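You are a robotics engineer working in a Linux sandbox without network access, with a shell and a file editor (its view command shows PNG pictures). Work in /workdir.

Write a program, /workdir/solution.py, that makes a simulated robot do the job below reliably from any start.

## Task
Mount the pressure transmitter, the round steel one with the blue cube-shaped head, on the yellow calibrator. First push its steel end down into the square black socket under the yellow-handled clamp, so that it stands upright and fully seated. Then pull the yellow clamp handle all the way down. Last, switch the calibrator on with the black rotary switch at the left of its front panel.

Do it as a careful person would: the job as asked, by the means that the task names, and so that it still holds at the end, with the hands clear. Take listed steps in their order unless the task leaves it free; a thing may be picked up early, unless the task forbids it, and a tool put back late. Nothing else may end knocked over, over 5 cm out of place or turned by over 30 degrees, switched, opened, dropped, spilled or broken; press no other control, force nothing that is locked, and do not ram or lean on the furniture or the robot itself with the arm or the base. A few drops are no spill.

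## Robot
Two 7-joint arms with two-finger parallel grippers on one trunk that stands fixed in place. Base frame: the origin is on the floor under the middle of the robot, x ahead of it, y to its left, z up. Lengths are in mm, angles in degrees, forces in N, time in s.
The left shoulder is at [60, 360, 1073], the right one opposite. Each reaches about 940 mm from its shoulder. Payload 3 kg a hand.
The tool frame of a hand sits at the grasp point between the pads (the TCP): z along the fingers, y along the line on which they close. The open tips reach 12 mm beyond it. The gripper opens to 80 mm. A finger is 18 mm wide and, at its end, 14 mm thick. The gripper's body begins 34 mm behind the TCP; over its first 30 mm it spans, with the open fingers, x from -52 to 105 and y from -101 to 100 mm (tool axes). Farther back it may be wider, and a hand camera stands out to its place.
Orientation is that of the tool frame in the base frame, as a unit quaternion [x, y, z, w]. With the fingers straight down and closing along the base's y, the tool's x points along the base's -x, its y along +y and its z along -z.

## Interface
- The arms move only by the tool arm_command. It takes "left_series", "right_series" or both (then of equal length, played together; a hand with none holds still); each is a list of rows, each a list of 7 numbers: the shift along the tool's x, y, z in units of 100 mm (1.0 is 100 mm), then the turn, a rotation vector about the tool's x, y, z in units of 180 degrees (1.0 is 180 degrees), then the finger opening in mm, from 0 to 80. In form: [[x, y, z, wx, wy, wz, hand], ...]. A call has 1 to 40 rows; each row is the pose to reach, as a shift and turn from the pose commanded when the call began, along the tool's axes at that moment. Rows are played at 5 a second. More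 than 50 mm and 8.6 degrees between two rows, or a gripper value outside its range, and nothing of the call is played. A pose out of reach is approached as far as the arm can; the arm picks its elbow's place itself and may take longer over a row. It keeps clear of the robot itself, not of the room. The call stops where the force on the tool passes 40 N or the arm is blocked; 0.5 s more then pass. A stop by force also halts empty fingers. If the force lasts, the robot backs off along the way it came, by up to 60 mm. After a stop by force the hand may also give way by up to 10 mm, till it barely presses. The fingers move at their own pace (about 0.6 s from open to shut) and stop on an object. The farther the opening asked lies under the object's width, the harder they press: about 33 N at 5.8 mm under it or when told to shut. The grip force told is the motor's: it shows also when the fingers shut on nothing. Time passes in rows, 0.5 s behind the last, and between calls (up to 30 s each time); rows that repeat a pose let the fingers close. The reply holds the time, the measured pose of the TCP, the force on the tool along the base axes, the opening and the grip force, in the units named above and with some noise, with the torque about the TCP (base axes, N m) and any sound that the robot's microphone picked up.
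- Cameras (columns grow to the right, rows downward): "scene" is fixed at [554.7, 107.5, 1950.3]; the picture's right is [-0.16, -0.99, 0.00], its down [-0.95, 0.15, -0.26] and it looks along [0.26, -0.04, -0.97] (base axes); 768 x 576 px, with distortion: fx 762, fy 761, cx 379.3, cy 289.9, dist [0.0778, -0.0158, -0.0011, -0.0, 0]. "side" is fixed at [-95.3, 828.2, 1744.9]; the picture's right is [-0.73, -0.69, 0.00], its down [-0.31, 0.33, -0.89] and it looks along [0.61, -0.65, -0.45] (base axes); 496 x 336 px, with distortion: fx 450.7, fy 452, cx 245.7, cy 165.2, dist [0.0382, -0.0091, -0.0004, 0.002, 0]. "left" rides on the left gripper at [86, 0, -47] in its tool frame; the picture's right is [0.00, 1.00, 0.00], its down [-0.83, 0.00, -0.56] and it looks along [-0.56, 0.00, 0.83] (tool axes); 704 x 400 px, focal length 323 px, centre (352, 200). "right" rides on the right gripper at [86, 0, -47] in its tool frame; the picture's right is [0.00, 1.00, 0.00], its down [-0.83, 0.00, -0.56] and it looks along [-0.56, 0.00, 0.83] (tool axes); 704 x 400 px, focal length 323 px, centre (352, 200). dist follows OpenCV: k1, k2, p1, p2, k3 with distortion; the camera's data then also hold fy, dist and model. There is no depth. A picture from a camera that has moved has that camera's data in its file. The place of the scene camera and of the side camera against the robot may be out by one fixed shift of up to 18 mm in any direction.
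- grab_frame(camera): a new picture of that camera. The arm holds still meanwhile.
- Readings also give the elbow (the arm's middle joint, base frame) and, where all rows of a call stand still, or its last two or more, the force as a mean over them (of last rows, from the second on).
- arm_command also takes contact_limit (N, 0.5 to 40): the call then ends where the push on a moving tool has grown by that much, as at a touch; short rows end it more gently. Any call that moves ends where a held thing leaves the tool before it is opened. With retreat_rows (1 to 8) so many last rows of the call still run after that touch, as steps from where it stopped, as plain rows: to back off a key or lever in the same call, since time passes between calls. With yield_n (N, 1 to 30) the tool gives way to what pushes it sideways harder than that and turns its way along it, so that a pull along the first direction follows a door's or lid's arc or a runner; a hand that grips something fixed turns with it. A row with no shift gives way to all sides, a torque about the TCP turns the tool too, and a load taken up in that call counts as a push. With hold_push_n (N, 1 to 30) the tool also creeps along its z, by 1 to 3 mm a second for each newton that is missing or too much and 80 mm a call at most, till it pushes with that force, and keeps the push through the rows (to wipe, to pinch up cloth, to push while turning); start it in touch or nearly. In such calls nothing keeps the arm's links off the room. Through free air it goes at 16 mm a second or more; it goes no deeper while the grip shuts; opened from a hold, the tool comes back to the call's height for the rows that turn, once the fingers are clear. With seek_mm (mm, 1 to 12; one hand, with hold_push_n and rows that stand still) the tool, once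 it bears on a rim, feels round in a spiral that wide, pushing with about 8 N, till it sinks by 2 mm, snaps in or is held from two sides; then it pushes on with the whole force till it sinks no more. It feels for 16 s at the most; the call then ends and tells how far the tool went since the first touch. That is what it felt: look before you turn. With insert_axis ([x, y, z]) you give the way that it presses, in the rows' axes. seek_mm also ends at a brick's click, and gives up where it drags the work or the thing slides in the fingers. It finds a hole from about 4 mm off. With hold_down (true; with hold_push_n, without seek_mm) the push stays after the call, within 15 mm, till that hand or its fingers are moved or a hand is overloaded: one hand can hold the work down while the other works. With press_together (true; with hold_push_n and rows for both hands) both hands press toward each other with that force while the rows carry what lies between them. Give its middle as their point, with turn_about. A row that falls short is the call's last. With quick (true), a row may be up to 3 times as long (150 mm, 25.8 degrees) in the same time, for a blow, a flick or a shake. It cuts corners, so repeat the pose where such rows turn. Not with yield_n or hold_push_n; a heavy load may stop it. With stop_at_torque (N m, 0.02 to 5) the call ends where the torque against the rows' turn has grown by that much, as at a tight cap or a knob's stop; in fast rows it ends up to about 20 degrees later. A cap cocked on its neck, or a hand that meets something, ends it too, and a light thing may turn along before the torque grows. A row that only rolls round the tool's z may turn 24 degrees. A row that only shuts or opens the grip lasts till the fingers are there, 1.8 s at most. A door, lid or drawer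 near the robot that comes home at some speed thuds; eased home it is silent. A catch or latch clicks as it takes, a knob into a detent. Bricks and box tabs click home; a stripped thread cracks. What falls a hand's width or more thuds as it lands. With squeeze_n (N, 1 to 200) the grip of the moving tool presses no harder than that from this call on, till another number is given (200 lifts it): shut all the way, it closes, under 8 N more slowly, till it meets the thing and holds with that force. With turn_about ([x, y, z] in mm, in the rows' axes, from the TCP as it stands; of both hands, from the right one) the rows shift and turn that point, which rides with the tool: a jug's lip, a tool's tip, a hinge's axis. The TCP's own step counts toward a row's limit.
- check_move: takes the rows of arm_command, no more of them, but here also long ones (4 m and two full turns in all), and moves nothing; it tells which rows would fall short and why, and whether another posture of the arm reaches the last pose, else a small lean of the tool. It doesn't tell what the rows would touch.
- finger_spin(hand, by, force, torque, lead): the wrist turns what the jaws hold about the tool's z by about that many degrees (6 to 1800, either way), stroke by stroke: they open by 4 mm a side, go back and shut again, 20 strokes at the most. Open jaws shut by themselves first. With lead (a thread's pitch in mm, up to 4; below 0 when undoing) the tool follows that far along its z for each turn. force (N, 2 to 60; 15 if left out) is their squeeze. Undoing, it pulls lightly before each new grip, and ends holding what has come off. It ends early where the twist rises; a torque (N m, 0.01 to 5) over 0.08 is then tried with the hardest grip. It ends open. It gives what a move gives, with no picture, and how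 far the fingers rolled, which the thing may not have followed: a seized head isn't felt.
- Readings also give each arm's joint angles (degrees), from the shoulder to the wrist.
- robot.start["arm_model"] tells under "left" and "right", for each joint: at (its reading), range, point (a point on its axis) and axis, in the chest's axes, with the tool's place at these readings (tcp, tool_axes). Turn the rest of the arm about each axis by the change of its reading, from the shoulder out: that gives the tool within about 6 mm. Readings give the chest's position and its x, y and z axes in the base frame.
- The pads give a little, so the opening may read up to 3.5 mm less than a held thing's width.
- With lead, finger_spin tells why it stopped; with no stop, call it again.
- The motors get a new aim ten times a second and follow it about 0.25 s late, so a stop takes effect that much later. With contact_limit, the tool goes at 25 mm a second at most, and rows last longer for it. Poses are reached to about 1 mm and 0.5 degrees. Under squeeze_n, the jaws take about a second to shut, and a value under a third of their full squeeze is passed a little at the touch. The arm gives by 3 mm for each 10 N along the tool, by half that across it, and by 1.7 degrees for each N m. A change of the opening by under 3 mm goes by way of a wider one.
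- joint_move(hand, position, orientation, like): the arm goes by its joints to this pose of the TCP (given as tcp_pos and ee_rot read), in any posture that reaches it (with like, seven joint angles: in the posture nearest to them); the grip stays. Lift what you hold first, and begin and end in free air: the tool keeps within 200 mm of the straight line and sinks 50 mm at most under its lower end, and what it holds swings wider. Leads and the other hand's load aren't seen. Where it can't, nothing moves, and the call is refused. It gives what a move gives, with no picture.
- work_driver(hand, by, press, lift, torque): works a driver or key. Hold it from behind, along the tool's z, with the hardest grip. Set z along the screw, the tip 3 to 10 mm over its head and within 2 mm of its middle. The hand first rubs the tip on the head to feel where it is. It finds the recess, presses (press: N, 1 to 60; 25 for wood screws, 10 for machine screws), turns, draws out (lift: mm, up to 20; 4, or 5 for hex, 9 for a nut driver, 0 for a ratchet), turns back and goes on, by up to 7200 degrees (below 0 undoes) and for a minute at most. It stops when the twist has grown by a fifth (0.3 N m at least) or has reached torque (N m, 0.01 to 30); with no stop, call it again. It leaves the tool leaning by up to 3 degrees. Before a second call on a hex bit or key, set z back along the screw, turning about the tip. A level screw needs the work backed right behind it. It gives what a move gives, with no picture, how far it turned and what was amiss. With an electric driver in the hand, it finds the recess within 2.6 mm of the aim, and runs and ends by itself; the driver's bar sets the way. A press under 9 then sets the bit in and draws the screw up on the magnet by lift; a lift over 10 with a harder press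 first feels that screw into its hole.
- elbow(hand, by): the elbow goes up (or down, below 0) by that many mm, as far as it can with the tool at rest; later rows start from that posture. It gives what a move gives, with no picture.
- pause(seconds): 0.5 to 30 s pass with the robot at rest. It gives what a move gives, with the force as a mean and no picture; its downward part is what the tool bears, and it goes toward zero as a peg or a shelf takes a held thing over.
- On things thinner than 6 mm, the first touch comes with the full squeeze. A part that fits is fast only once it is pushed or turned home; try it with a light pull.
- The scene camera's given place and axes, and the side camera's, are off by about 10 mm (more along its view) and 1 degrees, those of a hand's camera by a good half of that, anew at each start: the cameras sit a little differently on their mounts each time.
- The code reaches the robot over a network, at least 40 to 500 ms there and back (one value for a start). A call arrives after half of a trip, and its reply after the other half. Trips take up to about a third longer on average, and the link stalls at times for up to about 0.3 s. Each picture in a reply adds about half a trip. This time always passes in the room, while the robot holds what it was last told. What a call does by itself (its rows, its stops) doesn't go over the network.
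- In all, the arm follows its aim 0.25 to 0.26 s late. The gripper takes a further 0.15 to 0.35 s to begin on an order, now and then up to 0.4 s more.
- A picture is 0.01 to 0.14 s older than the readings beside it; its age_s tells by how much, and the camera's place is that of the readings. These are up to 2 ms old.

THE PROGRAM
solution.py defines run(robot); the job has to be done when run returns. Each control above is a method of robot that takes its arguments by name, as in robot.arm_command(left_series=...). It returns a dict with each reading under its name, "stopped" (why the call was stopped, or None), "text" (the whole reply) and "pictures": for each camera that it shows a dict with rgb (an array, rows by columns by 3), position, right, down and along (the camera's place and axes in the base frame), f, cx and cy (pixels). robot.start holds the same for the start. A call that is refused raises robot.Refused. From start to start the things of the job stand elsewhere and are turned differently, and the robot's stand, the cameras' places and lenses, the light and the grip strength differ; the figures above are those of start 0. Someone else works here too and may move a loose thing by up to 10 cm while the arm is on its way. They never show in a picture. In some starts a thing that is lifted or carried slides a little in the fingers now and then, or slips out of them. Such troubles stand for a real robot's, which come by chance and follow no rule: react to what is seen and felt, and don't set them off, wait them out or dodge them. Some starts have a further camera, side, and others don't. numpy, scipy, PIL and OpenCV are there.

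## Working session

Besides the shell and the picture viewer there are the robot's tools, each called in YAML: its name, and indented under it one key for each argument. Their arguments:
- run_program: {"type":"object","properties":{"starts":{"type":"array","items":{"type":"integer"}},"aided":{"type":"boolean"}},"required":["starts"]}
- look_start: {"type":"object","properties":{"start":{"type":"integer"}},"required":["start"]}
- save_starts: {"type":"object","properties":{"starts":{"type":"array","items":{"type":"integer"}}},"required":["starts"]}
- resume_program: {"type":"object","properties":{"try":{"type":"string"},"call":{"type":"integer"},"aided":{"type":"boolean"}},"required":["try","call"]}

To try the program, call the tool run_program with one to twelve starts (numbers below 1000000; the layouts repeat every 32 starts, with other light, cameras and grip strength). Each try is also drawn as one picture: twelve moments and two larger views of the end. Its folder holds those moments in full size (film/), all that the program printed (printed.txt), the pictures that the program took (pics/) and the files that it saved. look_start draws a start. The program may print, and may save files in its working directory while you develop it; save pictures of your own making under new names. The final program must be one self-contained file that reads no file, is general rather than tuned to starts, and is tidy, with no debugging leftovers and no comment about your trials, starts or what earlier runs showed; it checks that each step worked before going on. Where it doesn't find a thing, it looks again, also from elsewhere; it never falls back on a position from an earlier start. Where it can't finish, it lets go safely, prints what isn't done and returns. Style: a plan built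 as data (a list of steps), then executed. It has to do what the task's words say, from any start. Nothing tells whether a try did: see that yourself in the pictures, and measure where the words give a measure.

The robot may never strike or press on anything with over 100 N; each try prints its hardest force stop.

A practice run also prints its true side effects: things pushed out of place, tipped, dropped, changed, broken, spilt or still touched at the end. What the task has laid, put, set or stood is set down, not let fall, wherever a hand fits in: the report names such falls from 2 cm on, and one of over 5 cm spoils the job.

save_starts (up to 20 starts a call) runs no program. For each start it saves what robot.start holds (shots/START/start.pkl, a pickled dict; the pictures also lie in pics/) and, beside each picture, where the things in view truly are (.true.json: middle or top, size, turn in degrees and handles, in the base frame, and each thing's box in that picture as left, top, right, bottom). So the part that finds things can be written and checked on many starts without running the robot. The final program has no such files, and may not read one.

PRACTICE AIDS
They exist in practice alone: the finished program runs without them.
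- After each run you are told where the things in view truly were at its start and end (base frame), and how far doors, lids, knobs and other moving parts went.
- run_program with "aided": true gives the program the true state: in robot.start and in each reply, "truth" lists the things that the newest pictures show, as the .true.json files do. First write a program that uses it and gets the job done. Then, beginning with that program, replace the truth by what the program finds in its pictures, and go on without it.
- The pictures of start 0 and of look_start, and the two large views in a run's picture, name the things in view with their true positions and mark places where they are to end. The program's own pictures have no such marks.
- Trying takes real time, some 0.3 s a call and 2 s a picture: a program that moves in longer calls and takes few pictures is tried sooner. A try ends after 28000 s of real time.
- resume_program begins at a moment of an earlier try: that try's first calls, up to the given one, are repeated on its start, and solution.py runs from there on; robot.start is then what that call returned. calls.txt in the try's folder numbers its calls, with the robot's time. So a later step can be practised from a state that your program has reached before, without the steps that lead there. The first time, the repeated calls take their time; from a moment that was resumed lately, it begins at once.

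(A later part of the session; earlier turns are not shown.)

View /workdir/work/a.png

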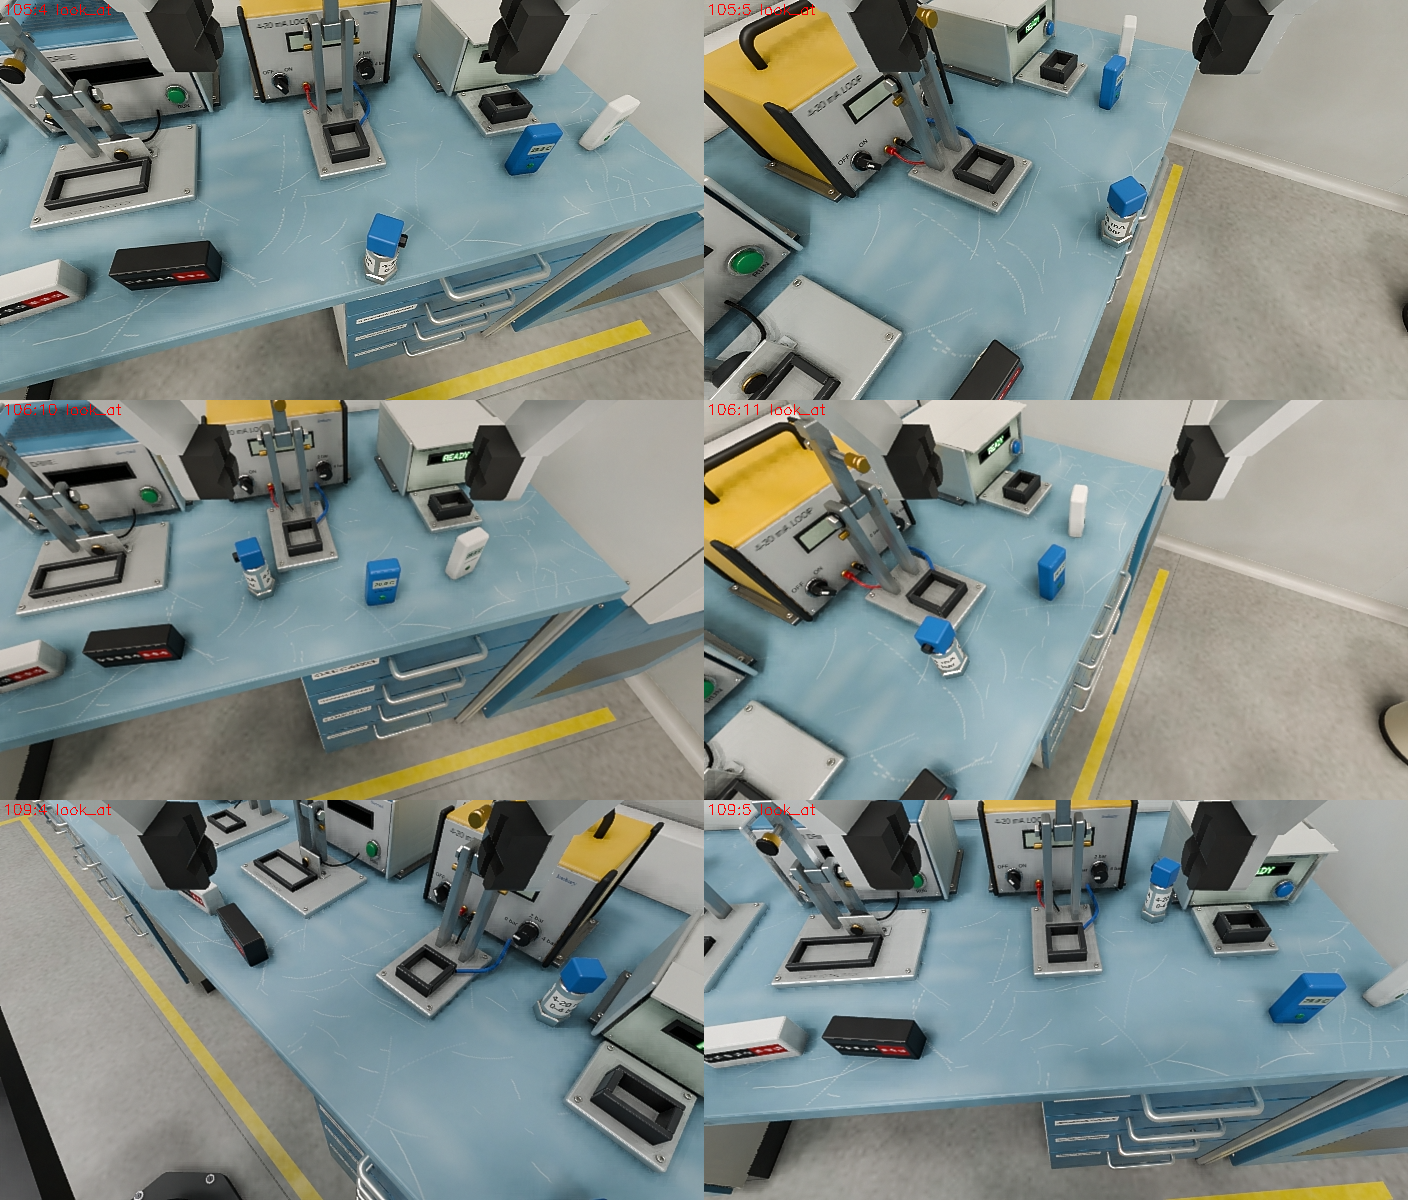

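```bash
cd /workdir && ls && wc -l src/*.py && cat src/a_geometry.py
```

```text
__pycache__
ba.py
bench.py
brief.py
build.py
cl_search.py
coll.py
core.py
dev.py
devrun.py
grid.py
lib.py
main.py
mont.py
ortho.py
pics
plantest.py
reach.py
runs
shots
show.py
solution.py
src
start0
sw_search.py
tab.py
work
xarm.py
  278 src/a_geometry.py
  410 src/b_motion.py
  249 src/c_sight.py
  268 src/d_eyes.py
  315 src/e_job.py
 1520 total
"""Mount the pressure transmitter on the yellow calibrator, clamp it and switch the calibrator on.

Lengths are in mm and angles in degrees. Poses are 4x4 matrices, in the rig frame unless named
otherwise: its origin lies on the bench under the middle of the socket, x points into the bench
(toward the calibrator), y to the left and z up.
"""
import itertools
from collections import namedtuple

import cv2
import numpy as np
from scipy import ndimage
from scipy.spatial import ConvexHull
from scipy.spatial.transform import Rotation


class Trouble(Exception):
    """A step did not work out."""


# ---------------------------------------------------------------- geometry

X, Y, Z = np.eye(3)


def unit(v):
    return v / np.linalg.norm(v, axis=-1, keepdims=True)


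def turn(axis, degrees):
    return Rotation.from_rotvec(np.radians(degrees) * np.asarray(axis)).as_matrix()


def pose(rotation=np.eye(3), position=(0, 0, 0)):
    frame = np.eye(4)
    frame[:3, :3], frame[:3, 3] = rotation, position
    return frame


def shifted(frame, shift):
    return pose(frame[:3, :3], frame[:3, 3] + shift)


def backed(tool, distance):
    """The tool pose drawn back along its fingers."""
    return shifted(tool, -distance * tool[:3, 2])


def place(frame, points):
    """Points of a frame, or of each frame of a stack, in the parent frame."""
    moved = np.asarray(points, float) @ np.swapaxes(frame[..., :3, :3], -1, -2)
    return moved + (frame[:, None, :3, 3] if frame.ndim == 3 else frame[:3, 3])


def attitude(heading, pitch, roll=0):
    """Tool orientation: the fingers lean by pitch from straight down toward the heading."""
    return turn(Z, heading) @ turn(Y, -pitch) @ np.diag([-1.0, 1.0, -1.0]) @ turn(Z, roll)


def apart(a, b):
    """Distance and angle between two poses."""
    angle = Rotation.from_matrix(a[:3, :3].T @ b[:3, :3]).magnitude()
    return np.linalg.norm(a[:3, 3] - b[:3, 3]), np.degrees(angle)


def tilt(frame):
    return np.degrees(np.arccos(np.clip(frame[2, 2], -1, 1)))


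def polyline(corners, mm=25, degrees=8):
    """Closely spaced poses along straight legs through the given ones."""
    poses = [corners[0]]
    for a, b in zip(corners, corners[1:]):
        twist = Rotation.from_matrix(a[:3, :3].T @ b[:3, :3]).as_rotvec()
        shift = b[:3, 3] - a[:3, 3]
        count = max(np.linalg.norm(shift) / mm, np.degrees(np.linalg.norm(twist)) / degrees, 1)
        parts = np.linspace(0, 1, int(np.ceil(count)) + 1)[1:]
        turns = Rotation.from_rotvec(parts[:, None] * twist).as_matrix()
        poses += [pose(a[:3, :3] @ r, a[:3, 3] + t * shift) for r, t in zip(turns, parts)]
    return np.array(poses)


def lattice(*axes):
    return np.stack(np.meshgrid(*axes, indexing="ij"), -1).reshape(-1, len(axes)).astype(float)


def shell(low, high, radius, step):
    """Spheres (x, y, z, radius) that line the inside of a box."""
    low, high = np.add(low, radius), np.subtract(high, radius)
    grid = lattice(*[np.linspace(a, b, int(np.ceil((b - a) / step)) + 1) for a, b in zip(low, high)])
    grid = grid[(np.isclose(grid, low) | np.isclose(grid, high)).any(1)]
    return np.c_[grid, np.full(len(grid), radius)]


def box_gaps(points, boxes):
    """Distance from each point to the nearest box (low corner, high corner); below 0 inside."""
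    points = np.asarray(points, np.float32)
    gaps = np.full(points.shape[:-1], 1e3, np.float32)
    columns = [np.ascontiguousarray(points[..., k]) for k in range(3)]
    for low, high in np.asarray(boxes, np.float32):
        x, y, z = [np.maximum(a - c, c - b) for c, a, b in zip(columns, low, high)]
        outside = np.sqrt(np.maximum(x, 0) ** 2 + np.maximum(y, 0) ** 2 + np.maximum(z, 0) ** 2)
        gaps = np.minimum(gaps, outside + np.minimum(np.maximum(np.maximum(x, y), z), 0))
    return gaps


def bounds(frame, box):
    """The upright box around a box of another frame."""
    corners = place(frame, lattice(*zip(*box)))
    return corners.min(0), corners.max(0)


def clearance(frames, spheres, boxes):
    """For each frame, the least gap between the spheres that it carries and the boxes."""
    return (box_gaps(place(np.asarray(frames), spheres[:, :3]), boxes) - spheres[:, 3]).min(-1)


# ---------------------------------------------------------------- the workplace

BENCH_HEIGHT = 850
BENCH = ((-225, -460, -850), (450, 2000, 0))
PLATE = ((-50, -49, 0), (97, 49, 12))
SOCKET = ((-32, -28, 12), (32, 28, 32))
CASE = ((140, -109, 0), (325, 109, 150))
POSTS = [((57, 15, 12), (83, 26, 166)), ((57, -26, 12), (83, -15, 166))]
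FIXTURES = [
    PLATE, SOCKET, CASE, *POSTS,
    ((59, -37, 125), (81, 37, 164)),          # bolts of the clamp
    ((135, 104, 0), (165, 116, 156)),         # corner guards
    ((135, -116, 0), (165, -104, 156)),
    ((222, -75, 0), (240, 75, 194)),          # carrying handle
    ((114, -83, 35), (140, -53, 65)),         # pressure dial
    ((118, 8, 22), (140, 40, 36)),            # plugs
    ((133, 195, 0), (335, 443, 139)),         # the next instrument, its button and its clamp
    ((122, 222, 22), (140, 258, 58)),
    ((-42, 215, 0), (108, 415, 12)),
    ((-20, 255, 0), (70, 405, 30)),
    ((25, 255, 0), (75, 330, 60)),
    ((62, 303, 0), (105, 377, 120)),
    ((20, 326, 100), (108, 354, 325)),
    ((-40, 495, 0), (140, 640, 32)),          # the instrument beyond it
    ((30, 520, 0), (125, 640, 370)),
    ((20, 660, 0), (340, 950, 230)),
    ((60, -390, 0), (240, -203, 115)),        # logger station
    ((-35, -330, 0), (70, -225, 42)),
]
LEADS = ((30, -65, 0), (140, 50, 45))
ROOM = [
    BENCH,
    ((-270, -1200, -850), (500, -445, 1500)),  # cabinet
    ((380, -900, 0), (700, 2000, 1500)),       # back wall
    ((185, -450, 650), (450, 2000, 1500)),     # shelf
]
WORK_AREA = ((-235, -440), (200, 520))

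SEAT, RIM = PLATE[1][2], SOCKET[1][2]
PIVOT = np.array([70.0, 0, 153])
LEVER_SWING = 85
HANDLE, HANDLE_AXIS, HANDLE_RADIUS = np.array([76.0, 0, 334]), unit(np.array([0.17, 0, 1])), 11
LEVER = [((53, -12, 140), (81, 12, 253)), ((13, -10, 205), (92, 10, 232)), ((58, -6, 250), (76, 6, 294))]
HANDLE_BOX = ((58, -12, 290), (96, 12, 373))
SWITCH, SWITCH_FACE = np.array([140.0, 75, 45]), 115

# The transmitter's own frame has its origin under the foot, z along it and x toward the gland.
HEAD_WIDTH, GRIP_HEIGHT = 30, 84
TRANSMITTER = np.array([[0, 0, 20, 20], [0, 0, 48, 17], [0, 0, 80, 22]]
                       + [[17 * np.cos(a), 17 * np.sin(a), 4, 4] for a in np.arange(8) * np.pi / 4])


def lever_at(degrees):
    """How the clamp's lever is displaced when it is pulled down by so much."""
    rotation = turn(Y, -degrees)
    return pose(rotation, PIVOT - rotation @ PIVOT)


# ---------------------------------------------------------------- the robot's shape

CAMERA = pose(np.array([[0, 1, 0], [-0.8273, 0, -0.5617], [-0.5617, 0, 0.8273]]).T, (86, 0, -47))
PALM = np.vstack([
    shell((-20, -101, -108), (20, 101, -35), 7, 16),
    shell((-52, -18, -82), (-28, 18, -46), 3, 15),
    [[x, y, z, 8] for x, z in ((90, -57), (98, -69), (86, -76), (78, -66)) for y in (-7, 7)],
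    [[30 + 12 * k, 0, -95 + 5 * k, 6] for k in range(5)],
    [[0, 0, -95, 33], [0, 0, -135, 48], [0, 0, -170, 46], [0, 0, -210, 48], [0, 0, -250, 48],
     [-48, -48, -128, 20], [-30, -65, -128, 18], [-65, -30, -128, 18], [0, 60, -120, 12], [0, 88, -112, 12]],
])
TRUNK = np.array([[-170, 0, z, 60] for z in range(750, 1500, 80)] + [[-130, 0, 1550, 120]]
                 + [[60, y, z, 95] for y in (-360, 360) for z in (800, 900)], float)


def finger(opening, side):
    y = opening / 2
    return np.vstack([shell((-9, y, -9), (9, y + 14, 12), 2, 10),
                      shell((-10, y + 8, -22), (10, y + 19, -9), 2, 12),
                      shell((-10.5, y + 8, -35), (10.5, y + 24, -22), 2, 12)]) * [1, side, 1, 1]


def hand(opening):
    return np.vstack([PALM, finger(opening, 1), finger(opening, -1)])


class Chain:
    """Kinematics of one arm in the base frame, for many postures at once."""

    LINK_RADII = np.array([70] * 6 + [75, 65, 60, 55, 55, 55, 58, 45, 40])
    STRAIGHT_ELBOW = 27

    def __init__(self, start, side):
        model = start["arm_model"][side]
        axes, origin = np.array(start["chest axes"]).T, np.array(start["chest position"])
        self.zero = np.array(model["at"])
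        self.low, self.high = np.array(model["range"], float).T
        self.points = np.array(model["point"]) @ axes.T + origin
        self.axes = unit(np.array(model["axis"]) @ axes.T)
        self.skews = np.array([np.cross(np.eye(3), axis) for axis in self.axes])
        self.tool = pose(Rotation.from_matrix(axes @ np.array(model["tool_axes"]).T).as_matrix(),
                         axes @ model["tcp"] + origin)
        self.shoulder = self.points[1]

    def forward(self, joints):
        """Tool poses, and a point on and the direction of each joint's axis."""
        angles = np.radians(joints - self.zero)[..., None, None]
        turns = np.eye(3) + np.sin(angles) * self.skews + (1 - np.cos(angles)) * (self.skews @ self.skews)
        frames = np.tile(np.eye(4), (len(joints), 1, 1))
        points, axes = np.zeros((2, len(joints), 7, 3))
        for k in range(7):
            points[:, k] = frames[:, :3, :3] @ self.points[k] + frames[:, :3, 3]
            axes[:, k] = frames[:, :3, :3] @ self.axes[k]
            frames[:, :3, :3] = frames[:, :3, :3] @ turns[:, k]
            frames[:, :3, 3] = points[:, k] - frames[:, :3, :3] @ self.points[k]
        return frames @ self.tool, points, axes

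    def solve(self, goals, joints, rounds, ease=0):
        """Damped least squares toward the goals; ease draws the joints away from their limits."""
        middle, half = (self.low + self.high) / 2, (self.high - self.low) / 2
        for left in range(rounds, -1, -1):
            tools, points, axes = self.forward(joints)
            twist = Rotation.from_matrix(goals[:, :3, :3] @ tools[:, :3, :3].transpose(0, 2, 1)).as_rotvec()
            error = np.c_[goals[:, :3, 3] - tools[:, :3, 3], 300 * twist]
            if not left:
                return joints, np.linalg.norm(error, axis=1) < 1.5
            columns = np.concatenate([np.cross(axes, tools[:, None, :3, 3] - points), 300 * axes], 2)
            jacobian = columns.transpose(0, 2, 1)
            inverse = columns @ np.linalg.inv(jacobian @ columns + 40 * np.eye(6))
            step = np.degrees((inverse @ error[..., None])[..., 0])
            if ease and left > 5:
                spread = (joints - middle) / half
                pull = -ease * (4 * spread ** 3 + spread * [0.3, 0, 1.5, 0, 0.3, 0, 0.3])
                step += pull - (inverse @ (jacobian @ pull[..., None]))[..., 0]
            step *= 20 / np.maximum(np.abs(step).max(1, keepdims=True), 20)
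            joints = np.clip(joints + step, self.low + 1, self.high - 1)

    def postures(self, goals):
        """Postures that reach the goals, and the index of the goal that each one reaches."""
        wrists = lattice((0, -80, 80), (-150, -45, 60))
        index = np.repeat(np.arange(len(goals)), len(wrists))
        way = goals[index, :3, 3] - self.shoulder
        seeds = np.tile([0.0, 25, 0, 85, 0, 60, 0], (len(index), 1))
        seeds[:, 0] = np.degrees(np.arctan2(way[:, 1], way[:, 0])) * self.axes[0, 2]
        seeds[:, [4, 6]] = np.tile(wrists, (len(goals), 1))
        joints, reached = self.solve(goals[index], seeds, 40, ease=6)
        joints, index = joints[reached], index[reached]
        distinct = np.unique(np.c_[index, np.round(joints / 20)], axis=0, return_index=True)[1]
        return joints[distinct], index[distinct]

    def slack(self, joints):
        """Degrees left to the nearest joint limit or to the fully stretched arm."""
        to_limit = np.minimum(joints - self.low, self.high - joints).min(-1)
        return np.minimum(to_limit, 0.7 * (joints[..., 3] - self.STRAIGHT_ELBOW))

    def links(self, joints):
        """Centres of the spheres that stand for the upper arm and the forearm."""
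        _, points, axes = self.forward(joints)
        shoulder, upper, elbow, wrist = (points[:, k] for k in (0, 2, 3, 4))
        parts = np.linspace(0, 1, 6)[:, None, None]
        bulge = wrist + 70 * axes[:, 5] + np.array([0, 0.25, 0.45])[:, None, None] * (elbow - wrist)
        centres = [shoulder + parts * (upper - shoulder), elbow + parts * (wrist - elbow), bulge]
        return np.concatenate(centres).transpose(1, 0, 2)
```

```bash
cd /workdir && cat src/b_motion.py
```

```text
# ---------------------------------------------------------------- moving the arms

Stroke = namedtuple("Stroke", "cost poses gap detail")     # a path of the tool and its least clearance
Choice = namedtuple("Choice", "score arm joints stroke")   # who plays it, from which posture

LEAST_GAP, LEAST_SLACK = 6, 6
JOINT_STEP = np.array([30, 30, 40, 35, 50, 50, 70])
HAND_BULK = np.array([[0, 0, -60, 115], [0, 0, -170, 55], [0, 0, -250, 50]], float)


class Cell:
    """The robot and what is known of the things around it."""

    def __init__(self, robot):
        self.robot, self.reading = robot, robot.start
        self.rig = None
        self.lever_angle = 0
        self.transmitter = None
        self.clutter = []
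        self.arms = [Arm(self, side) for side in ("left", "right")]

    def to_rig(self, frames):
        return np.linalg.inv(self.rig) @ frames

    def obstacles(self, lever=True, transmitter=True, clutter=True):
        boxes = ROOM + FIXTURES + (self.clutter if clutter else [])
        if lever:
            boxes = boxes + [bounds(lever_at(self.lever_angle), box) for box in [*LEVER, HANDLE_BOX]]
        if transmitter and self.transmitter is not None:
            centres, radii = place(self.transmitter, TRANSMITTER[:, :3]), TRANSMITTER[:, 3:]
            boxes = boxes + [((centres - radii).min(0), (centres + radii).max(0))]
        return boxes


class Arm:
    def __init__(self, cell, side):
        self.cell, self.side = cell, side
        self.chain = Chain(cell.robot.start, side)
        self.aim = self.reported()      # the pose last commanded, base frame
        self.offset = np.zeros(3)       # where the tool is by its camera, less where it reads
        self.opening = 80
        self.load = None                # the transmitter's pose in the tool frame while it is held
        self.sounds = ""

    def read(self, name):
        return np.array(self.cell.reading[f"{self.side}_{name}"], float)

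    def reported(self):
        return pose(Rotation.from_quat(self.read("ee_rot")).as_matrix(), self.read("tcp_pos"))

    def tool(self):
        return self.cell.to_rig(shifted(self.reported(), self.offset))

    def force(self):
        return self.read("ft_force") @ self.cell.rig[:3, :3]

    def width(self):
        return float(self.read("gripper_width"))

    def holds(self):
        return self.load is not None and self.width() > HEAD_WIDTH - 6

    def lowered_to(self, level):
        """The tool pose, straight down from here, at which the load's foot is at this level."""
        return shifted(self.tool(), (level - (self.tool() @ self.load)[2, 3]) * Z)

    # -- planning

    def bulk(self, joints):
        """Centres and radii of spheres around the arm and its hand, base frame."""
        around_hand = place(self.chain.forward(joints)[0], HAND_BULK[:, :3])
        return (np.concatenate([self.chain.links(joints), around_hand], 1),
                np.r_[Chain.LINK_RADII, HAND_BULK[:, 3]])

    def link_gaps(self, joints, boxes):
        """Clearance of the links from the boxes, and of the whole arm from the rest of the robot."""
        other = next(arm for arm in self.cell.arms if arm is not self)
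        centres, radii = self.bulk(joints)
        links = len(Chain.LINK_RADII)
        gaps = box_gaps(place(np.linalg.inv(self.cell.rig), centres[:, :links]), boxes) - radii[:links]
        theirs, their_radii = other.bulk(other.read("joint angles")[None])
        theirs, their_radii = np.r_[theirs[0], TRUNK[:, :3]], np.r_[their_radii, TRUNK[:, 3]]
        between = np.linalg.norm(centres[:, 3:, None] - theirs, axis=-1) - radii[3:, None] - their_radii
        folded = np.linalg.norm(centres[:, links:, None] - centres[:, None, :6], axis=-1)
        folded -= radii[links:, None] + radii[:6]
        return np.min([gaps.min(1), between.min((1, 2)), folded.min((1, 2))], 0)

    def reaches(self, poses):
        """Which of the poses the arm reaches with something to spare."""
        if not len(poses):
            return np.zeros(0, bool)
        joints, index = self.chain.postures(self.cell.rig @ np.array(poses))
        return np.isin(np.arange(len(poses)), index[self.chain.slack(joints) > LEAST_SLACK])

    def best(self, strokes, boxes, from_here=False):
        """The stroke and the first posture with the most to spare all along the way, or None."""
        strokes = [stroke for stroke in strokes if stroke.gap >= LEAST_GAP]
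        if not strokes:
            return None
        length = max(len(stroke.poses) for stroke in strokes)
        paths = self.cell.rig @ np.array([s.poses[np.minimum(np.arange(length), len(s.poses) - 1)] for s in strokes])
        here = np.tile(self.read("joint angles"), (len(paths), 1)), np.arange(len(paths))
        first, index = here if from_here else self.chain.postures(paths[:, 0])
        joints, slack, room = first, np.full(len(index), 20.0), np.full(len(index), 40.0)
        for k in range(length):
            if not len(index):
                return None
            joints, reached = self.chain.solve(paths[index, k], joints, 4)
            slack = np.minimum(slack, self.chain.slack(joints))
            room = np.minimum(room, self.link_gaps(joints, boxes))
            good = reached & (slack > LEAST_SLACK) & (room > LEAST_GAP)
            first, index, joints, slack, room = (a[good] for a in (first, index, joints, slack, room))
        if not len(index):
            return None
        merit = np.array([min(stroke.gap, 20) - stroke.cost for stroke in strokes])
        distance = np.abs(first - self.read("joint angles")).sum(1)
        score = merit[index] + 0.6 * slack + 0.3 * room - 0.006 * distance
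        k = np.argmax(score)
        return Choice(score[k], self, first[k], strokes[index[k]])

    def route(self, goal):
        """Postures that lead to the goal through free air, or None."""
        boxes, shape = self.cell.obstacles(), hand(self.opening)

        def steps(corners, size):
            counts = [int(np.ceil(np.max(np.abs(b - a) / size))) + 1 for a, b in zip(corners, corners[1:])]
            return np.vstack([np.linspace(a, b, n)[1:] for a, b, n in zip(corners, corners[1:], counts)])

        def gap(joints):
            tools = self.cell.to_rig(self.chain.forward(joints)[0])
            return min(clearance(tools, shape, boxes).min(), self.link_gaps(joints, boxes).min() + 25)

        now = self.read("joint angles")
        ends = np.array([now, goal])
        wanted = min(gap(ends) - 4, 40)
        random = np.random.default_rng(0)
        lifted = self.chain.forward(ends)[0]
        detours = []
        for lift in ((-40, 0, 40), (-90, 0, 60), (-60, 0, 160), (-170, 0, 120), (-150, 0, 300)):
            raised = np.array([shifted(tool, self.cell.rig[:3, :3] @ lift) for tool in lifted])
            a, b = self.chain.solve(raised, ends, 20)[0]
            detours += [[a], [b], [(a + b) / 2], [a, b]]
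            detours += [[a, np.clip((a + b) / 2 + noise, self.chain.low + 10, self.chain.high - 10), b]
                        for noise in random.normal(0, 25, (8, 7))]
        best, widest = None, min(gap(now[None]) - 2, LEAST_GAP)
        for vias in [[]] + sorted(detours, key=len):
            found = gap(steps([now, *vias, goal], JOINT_STEP / 10))
            if found > widest:
                best, widest = steps([now, *vias, goal], JOINT_STEP), found
                if found >= wanted:
                    break
        return best

    # -- acting

    def note(self, reply):
        self.cell.reading = reply
        self.sounds += "".join(line for line in reply["text"].splitlines() if line.startswith("heard"))
        if reply["stopped"] or "out of reach" in reply["text"]:
            self.aim = self.reported()
            return False
        return True

    def travel(self, goal, target=None):
        """Take the empty hand to a posture, and with a target exactly to that pose."""
        if np.abs(goal - self.read("joint angles")).max() < 2:
            return
        postures = self.route(goal)
        if postures is None:
            raise Trouble(f"the {self.side} arm has no free way")
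        tools = self.chain.forward(postures)[0]
        if target is not None:
            tools[-1] = self.cell.rig @ target
        for k, (posture, tool) in enumerate(zip(postures, tools), 1):
            try:
                reply = self.cell.robot.joint_move(
                    hand=self.side, position=tool[:3, 3].tolist(), like=posture.tolist(),
                    orientation=Rotation.from_matrix(tool[:3, :3]).as_quat().tolist())
            except self.cell.robot.Refused as refusal:
                if k == len(postures):
                    raise Trouble(f"the {self.side} arm cannot get there: {refusal}")
                continue
            self.aim = tool
            if not self.note(reply):
                raise Trouble(f"the {self.side} arm was stopped on its way")

    def begin(self, choice, opening):
        """Go to where the chosen stroke starts."""
        self.travel(choice.joints, choice.stroke.poses[0])
        self.grip(opening)

    def send(self, aims, **options):
        """Play base frame poses as rows; False if that ended early."""
        for first in range(0, len(aims), 40):
            part = np.array(aims[first:first + 40])
            moves = np.linalg.inv(self.aim) @ part
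            rows = np.c_[moves[:, :3, 3] / 100, Rotation.from_matrix(moves[:, :3, :3]).as_rotvec() / np.pi,
                         np.full(len(part), self.opening)]
            reply = self.cell.robot.arm_command(**{f"{self.side}_series": rows.tolist()}, **options)
            self.aim = part[-1]
            if not self.note(reply):
                return False
        return True

    def go(self, *poses, mm=25, dwell=1, **options):
        """Move the tool along straight legs through the poses; False if it ended early."""
        aims = polyline([self.aim] + [shifted(self.cell.rig @ p, -self.offset) for p in poses], mm)
        return self.send([*aims[1:], *[aims[-1]] * dwell], **options)

    def move(self, *poses, **options):
        if not self.go(*poses, **options):
            raise Trouble(f"the {self.side} hand was stopped: {self.cell.reading['stopped'] or 'out of reach'}")

    def settle(self, target, within=0.7):
        """Take out what a move has left over, in free air."""
        for _ in range(4):
            distance, angle = apart(self.tool(), target)
            if distance < within and angle < 0.6 * within:
                break
            self.aim = self.reported()
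            self.move(target, mm=5, dwell=2)

    def grip(self, opening):
        if opening != self.opening:
            self.opening = opening
            self.send([self.aim] * 4)

    def retreat(self):
        """Draw the open hand out from among the things by the freest straight way."""
        now, boxes, shape = self.tool(), self.cell.obstacles(), hand(self.opening)
        ways = unit(lattice((0, 1), (0, 1), (0, 1))[1:] @ [-X, Z, -now[:3, 2]])
        paths = [polyline([now, shifted(now, 90 * way)], 10) for way in ways]
        gaps = np.minimum([clearance(path, shape, boxes) for path in paths], 40)
        if gaps[0, 0] < 40:
            self.go(paths[np.argmax(gaps.mean(1) + 3 * gaps.min(1))][-1], contact_limit=10)


# ---------------------------------------------------------------- the strokes of the job

Transfer = namedtuple("Transfer", "grip goal carry")

APPROACH, GRASP_OPENING, HOVER = 75, 60, RIM + 7
PITCHES = (-30, -15, 0, 15, 25, 35, 42, 48, 55, 62)
STANDING_GRASPS = lattice(range(0, 360, 90), (0, -15, 15, -30, 30), PITCHES, (0, 6), (0,))
LYING_GRASPS = lattice(range(0, 360, 90), (0, -15, 15), (-105, -90, -75, -60, -45, 40, 48, 55, 62), (-2,), (6, 9, 12))
CAGE_OPENING, HANDLE_OPENING = 28, 64
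SWITCH_OVERLAP = 12
SWITCH_ATTITUDES = [(1, -48, 75, -75), (-1, -58, 67, 104), (-1, -32, 79, 107), (-1, -6, 72, 48),
                    (-1, -6, 60, 52), (1, 1, 54, -128), (1, -11, 77, -137)]


def look_strokes(target, heading, elevation, distance, boxes):
    """Poses from which the hand's camera sees the target, the nearer to the wish the cheaper."""
    strokes = []
    for swing, dip, far in lattice((0, -15, 15, -30, 30, -50, 50), (0, -15, 12), (1, 1.2, 1.5)):
        tool = pose(attitude(heading + swing, 56 - elevation - dip))
        camera = tool @ CAMERA
        tool = shifted(tool, target - camera[:3, 3] - far * distance * camera[:3, 2])
        cost = 0.15 * abs(swing) + 0.2 * abs(dip) + 15 * (far - 1)
        strokes.append(Stroke(cost, tool[None], clearance([tool], hand(80), boxes)[0] - 25, None))
    return strokes


def grip_on_head(face, pitch, higher=0, shallower=0):
    """The tool's pose in the frame of the transmitter that it holds."""
    return backed(pose(attitude(face, pitch), (0, 0, GRIP_HEIGHT + higher)), shallower)


def pitch_cost(pitch):
    return 0.15 * abs(pitch - 40)


def usable(arm, tools, boxes):
    """Which tool poses are in reach and free to be approached."""
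    tools = np.array(tools)
    _, first, back = np.unique(tools.round(2) + 0.0, axis=0, return_index=True, return_inverse=True)
    free = np.ones(len(first), bool)
    for distance in np.linspace(0, APPROACH, 4):
        free[free] = clearance(tools[first][free] @ pose(position=-distance * Z), hand(GRASP_OPENING), boxes) >= LEAST_GAP
    free[free] = arm.reaches(tools[first][free])
    return free[back.ravel()]


def grasps(arm, source, boxes):
    """(cost, tool pose, grip) for taking the head; shutting fingers turn it square to themselves."""
    options = STANDING_GRASPS if tilt(source) < 30 else LYING_GRASPS
    found = [(pitch_cost(pitch) + 0.2 * abs(twist) + 6 * (face % 180 != 0) + 0.6 * sum(depth),
              source @ grip_on_head(face + twist, pitch, *depth), grip_on_head(face, pitch, *depth))
             for face, twist, pitch, *depth in options]
    good = itertools.compress(found, usable(arm, [tool for _, tool, _ in found], boxes))
    return sorted(good, key=lambda grasp: grasp[0])[:40]


def carry_routes(start, end):
    """Ways for the tool from a grasp to over the goal: the low and short ones first."""
    for extra, height in ((0, GRIP_HEIGHT + 42), (3, GRIP_HEIGHT + 105)):
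        raised = shifted(start, (height - start[2, 3]) * Z)
        if not extra:
            yield 0, [raised, end]
        for front in (-75, -125):
            before = shifted(end, (front - end[0, 3], 0, 0))
            entry = [shifted(before, (height - end[2, 3]) * Z), before, end]
            yield extra, [raised, *entry]
            if raised[0, 3] > front:
                yield extra, [raised, shifted(raised, (front - raised[0, 3], 0, 0)), *entry]


def transfer_strokes(arm, goals, boxes):
    """Ways for the arm to take the transmitter, or to go on with it, to one of the (cost, pose) goals."""
    if arm.load is None:
        approach, starts = APPROACH, grasps(arm, arm.cell.transmitter, boxes)
    else:
        approach, starts = 0, [(0, arm.tool(), np.linalg.inv(arm.load))]
    pairs = [(cost + extra, start, grip, goal) for cost, start, grip in starts for extra, goal in goals]
    if not pairs:
        return []
    ends = [goal @ grip for _, _, grip, goal in pairs]
    costs = [pair[0] + 0.01 * apart(pair[1], end)[1] + 3 * abs(end[0, 1]) for pair, end in zip(pairs, ends)]
    good = usable(arm, ends, boxes)
    opened, shut = hand(GRASP_OPENING), hand(HEAD_WIDTH)
    strokes = []
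    for k in [k for k in np.argsort(costs) if good[k]][:70]:
        (_, start, grip, goal), cost, end = pairs[k], costs[k], ends[k]
        over = shifted(end, (HOVER - goal[2, 3]) * Z)
        load = np.c_[place(np.linalg.inv(grip), TRANSMITTER[:, :3]), TRANSMITTER[:, 3]]
        in_and_out = np.r_[polyline([backed(start, approach), start]), polyline([end, backed(end, APPROACH)])]
        limit = min(clearance(in_and_out, opened, boxes).min(), 18)
        found = []
        for extra, carry in carry_routes(start, over):
            gap = min(limit, clearance(polyline([start, *carry]), shut, boxes).min(),
                      clearance(polyline(carry, 12), load, boxes).min() + 12)
            found.append((gap - extra, gap, extra, carry))
            if gap >= limit:
                break
        _, gap, extra, carry = max(found, key=lambda entry: entry[0])
        poses = polyline([backed(start, approach), start, *carry, end, backed(end, APPROACH)], 40, 15)
        strokes.append(Stroke(cost + extra, poses, gap, Transfer(grip, goal, carry)))
    return strokes


def seats():
    return [(0, pose(turn(Z, yaw), SEAT * Z)) for yaw in range(0, 360, 15)]


def stopovers(arms, boxes):
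    """Free places and turns on the bench from which one of the arms can go on to the socket."""
    spots = lattice((-100, -155), range(-100, 201, 50), (40,))
    room = box_gaps(spots, [box for box in boxes if box is not BENCH])
    order = np.argsort(-np.minimum(room, 70) + 0.05 * np.abs(spots[:, 1] - 60))
    stands = [pose(turn(Z, yaw), spots[k] * [1, 1, 0]) for k in order[:5] if room[k] > 40 for yaw in range(0, 360, 30)]
    costs = np.full(len(stands), np.inf)
    for arm, pitch in itertools.product(arms, PITCHES):
        grip = grip_on_head(0, pitch)
        if stands and usable(arm, [seat @ grip for _, seat in seats()], boxes).any():
            good = usable(arm, [stand @ grip for stand in stands], boxes)
            costs[good] = np.minimum(costs[good], pitch_cost(pitch))
    return [(cost, stand @ pose(turn(Z, half))) for cost, stand in zip(costs, stands) if cost < np.inf
            for half in (0, 180)]


def cage(grasp, degrees):
    """The tool pose around the clamp's handle when that is pulled down by so much."""
    first, last, sign = grasp
    lever = lever_at(degrees)
    along = unit(first + (last - first) * min(degrees / LEVER_SWING, 1))
    across = sign * unit(np.cross(along, lever[:3, :3] @ HANDLE_AXIS))
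    return pose(np.c_[np.cross(across, along), across, along], place(lever, HANDLE - 5 * HANDLE_AXIS))


def clamp_strokes(start, boxes):
    """Ways to take the handle loosely between the fingers, from the side, and to lead it down."""
    angles = np.linspace(start, LEVER_SWING + 4, 10)
    levers = np.array([lever_at(angle) for angle in angles])
    shape = hand(HANDLE_OPENING)
    strokes = []
    for heading, pitch, swing, end_pitch, sign in lattice((-75, -60, -45, 45, 60, 75), (60, 75, 88), (0, 15),
                                                          (45, 60, 75), (1, -1)):
        grasp = (attitude(heading, pitch)[:, 2], attitude(heading + swing * np.sign(heading), end_pitch)[:, 2], sign)
        arc = np.array([cage(grasp, angle) for angle in angles])
        squareness = np.abs((arc[:, :3, 1] * levers[:, :3, 0]).sum(1)).min()
        if squareness > 0.6:
            poses = np.array([backed(arc[0], 90), backed(arc[0], 45), *arc, backed(arc[-1], 45), backed(arc[-1], 90)])
            gap = min(clearance(poses, shape, boxes).min(), clearance(np.linalg.inv(levers) @ arc, PALM, LEVER).min())
            strokes.append(Stroke(8 * (1 - squareness), poses, gap, grasp))
    return strokes


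def switch_strokes(boxes):
    """Ways to push the upper end of the switch's bar to the right with one fingertip."""
    strokes = []
    shape = hand(80)
    for rank, (side, *angles) in enumerate(SWITCH_ATTITUDES):
        rotation = attitude(*angles)
        tip = lattice(range(-9, 10), side * np.arange(40, 55), range(-9, 13)) @ rotation.T
        depth = SWITCH_FACE + SWITCH_OVERLAP - tip[:, 0].max()
        tip = tip[tip[:, 0] + depth >= SWITCH_FACE + 2]
        corner = tip[np.argmin(tip @ [0, 0.82, 0.57])]
        origin = pose(rotation, (depth, *(SWITCH - corner)[1:]))
        beside = 15 + corner[1] - tip[:, 1].min()
        push = [shifted(origin, (0, y, z)) for y, z in ((beside, 4), (8, 4.5), (2, 6), (-6, 6))]
        out = shifted(push[2], -(SWITCH_OVERLAP + 8) * X)
        fingertip = (shape[:, 2] > -12) & (side * shape[:, 1] > 0)
        for extra, way in enumerate((rotation[:, 2], unit(rotation[:, 2] + X), X)):
            entry = [shifted(push[0], -distance * way) for distance in (90, 30)]
            poses = polyline([*entry, *push, push[2], out, entry[0]], 15)
            gap = clearance(poses, shape[~fingertip], boxes).min()
            strokes.append(Stroke(0.5 * rank + extra, poses, gap, (entry, push, out)))
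    return strokes
```

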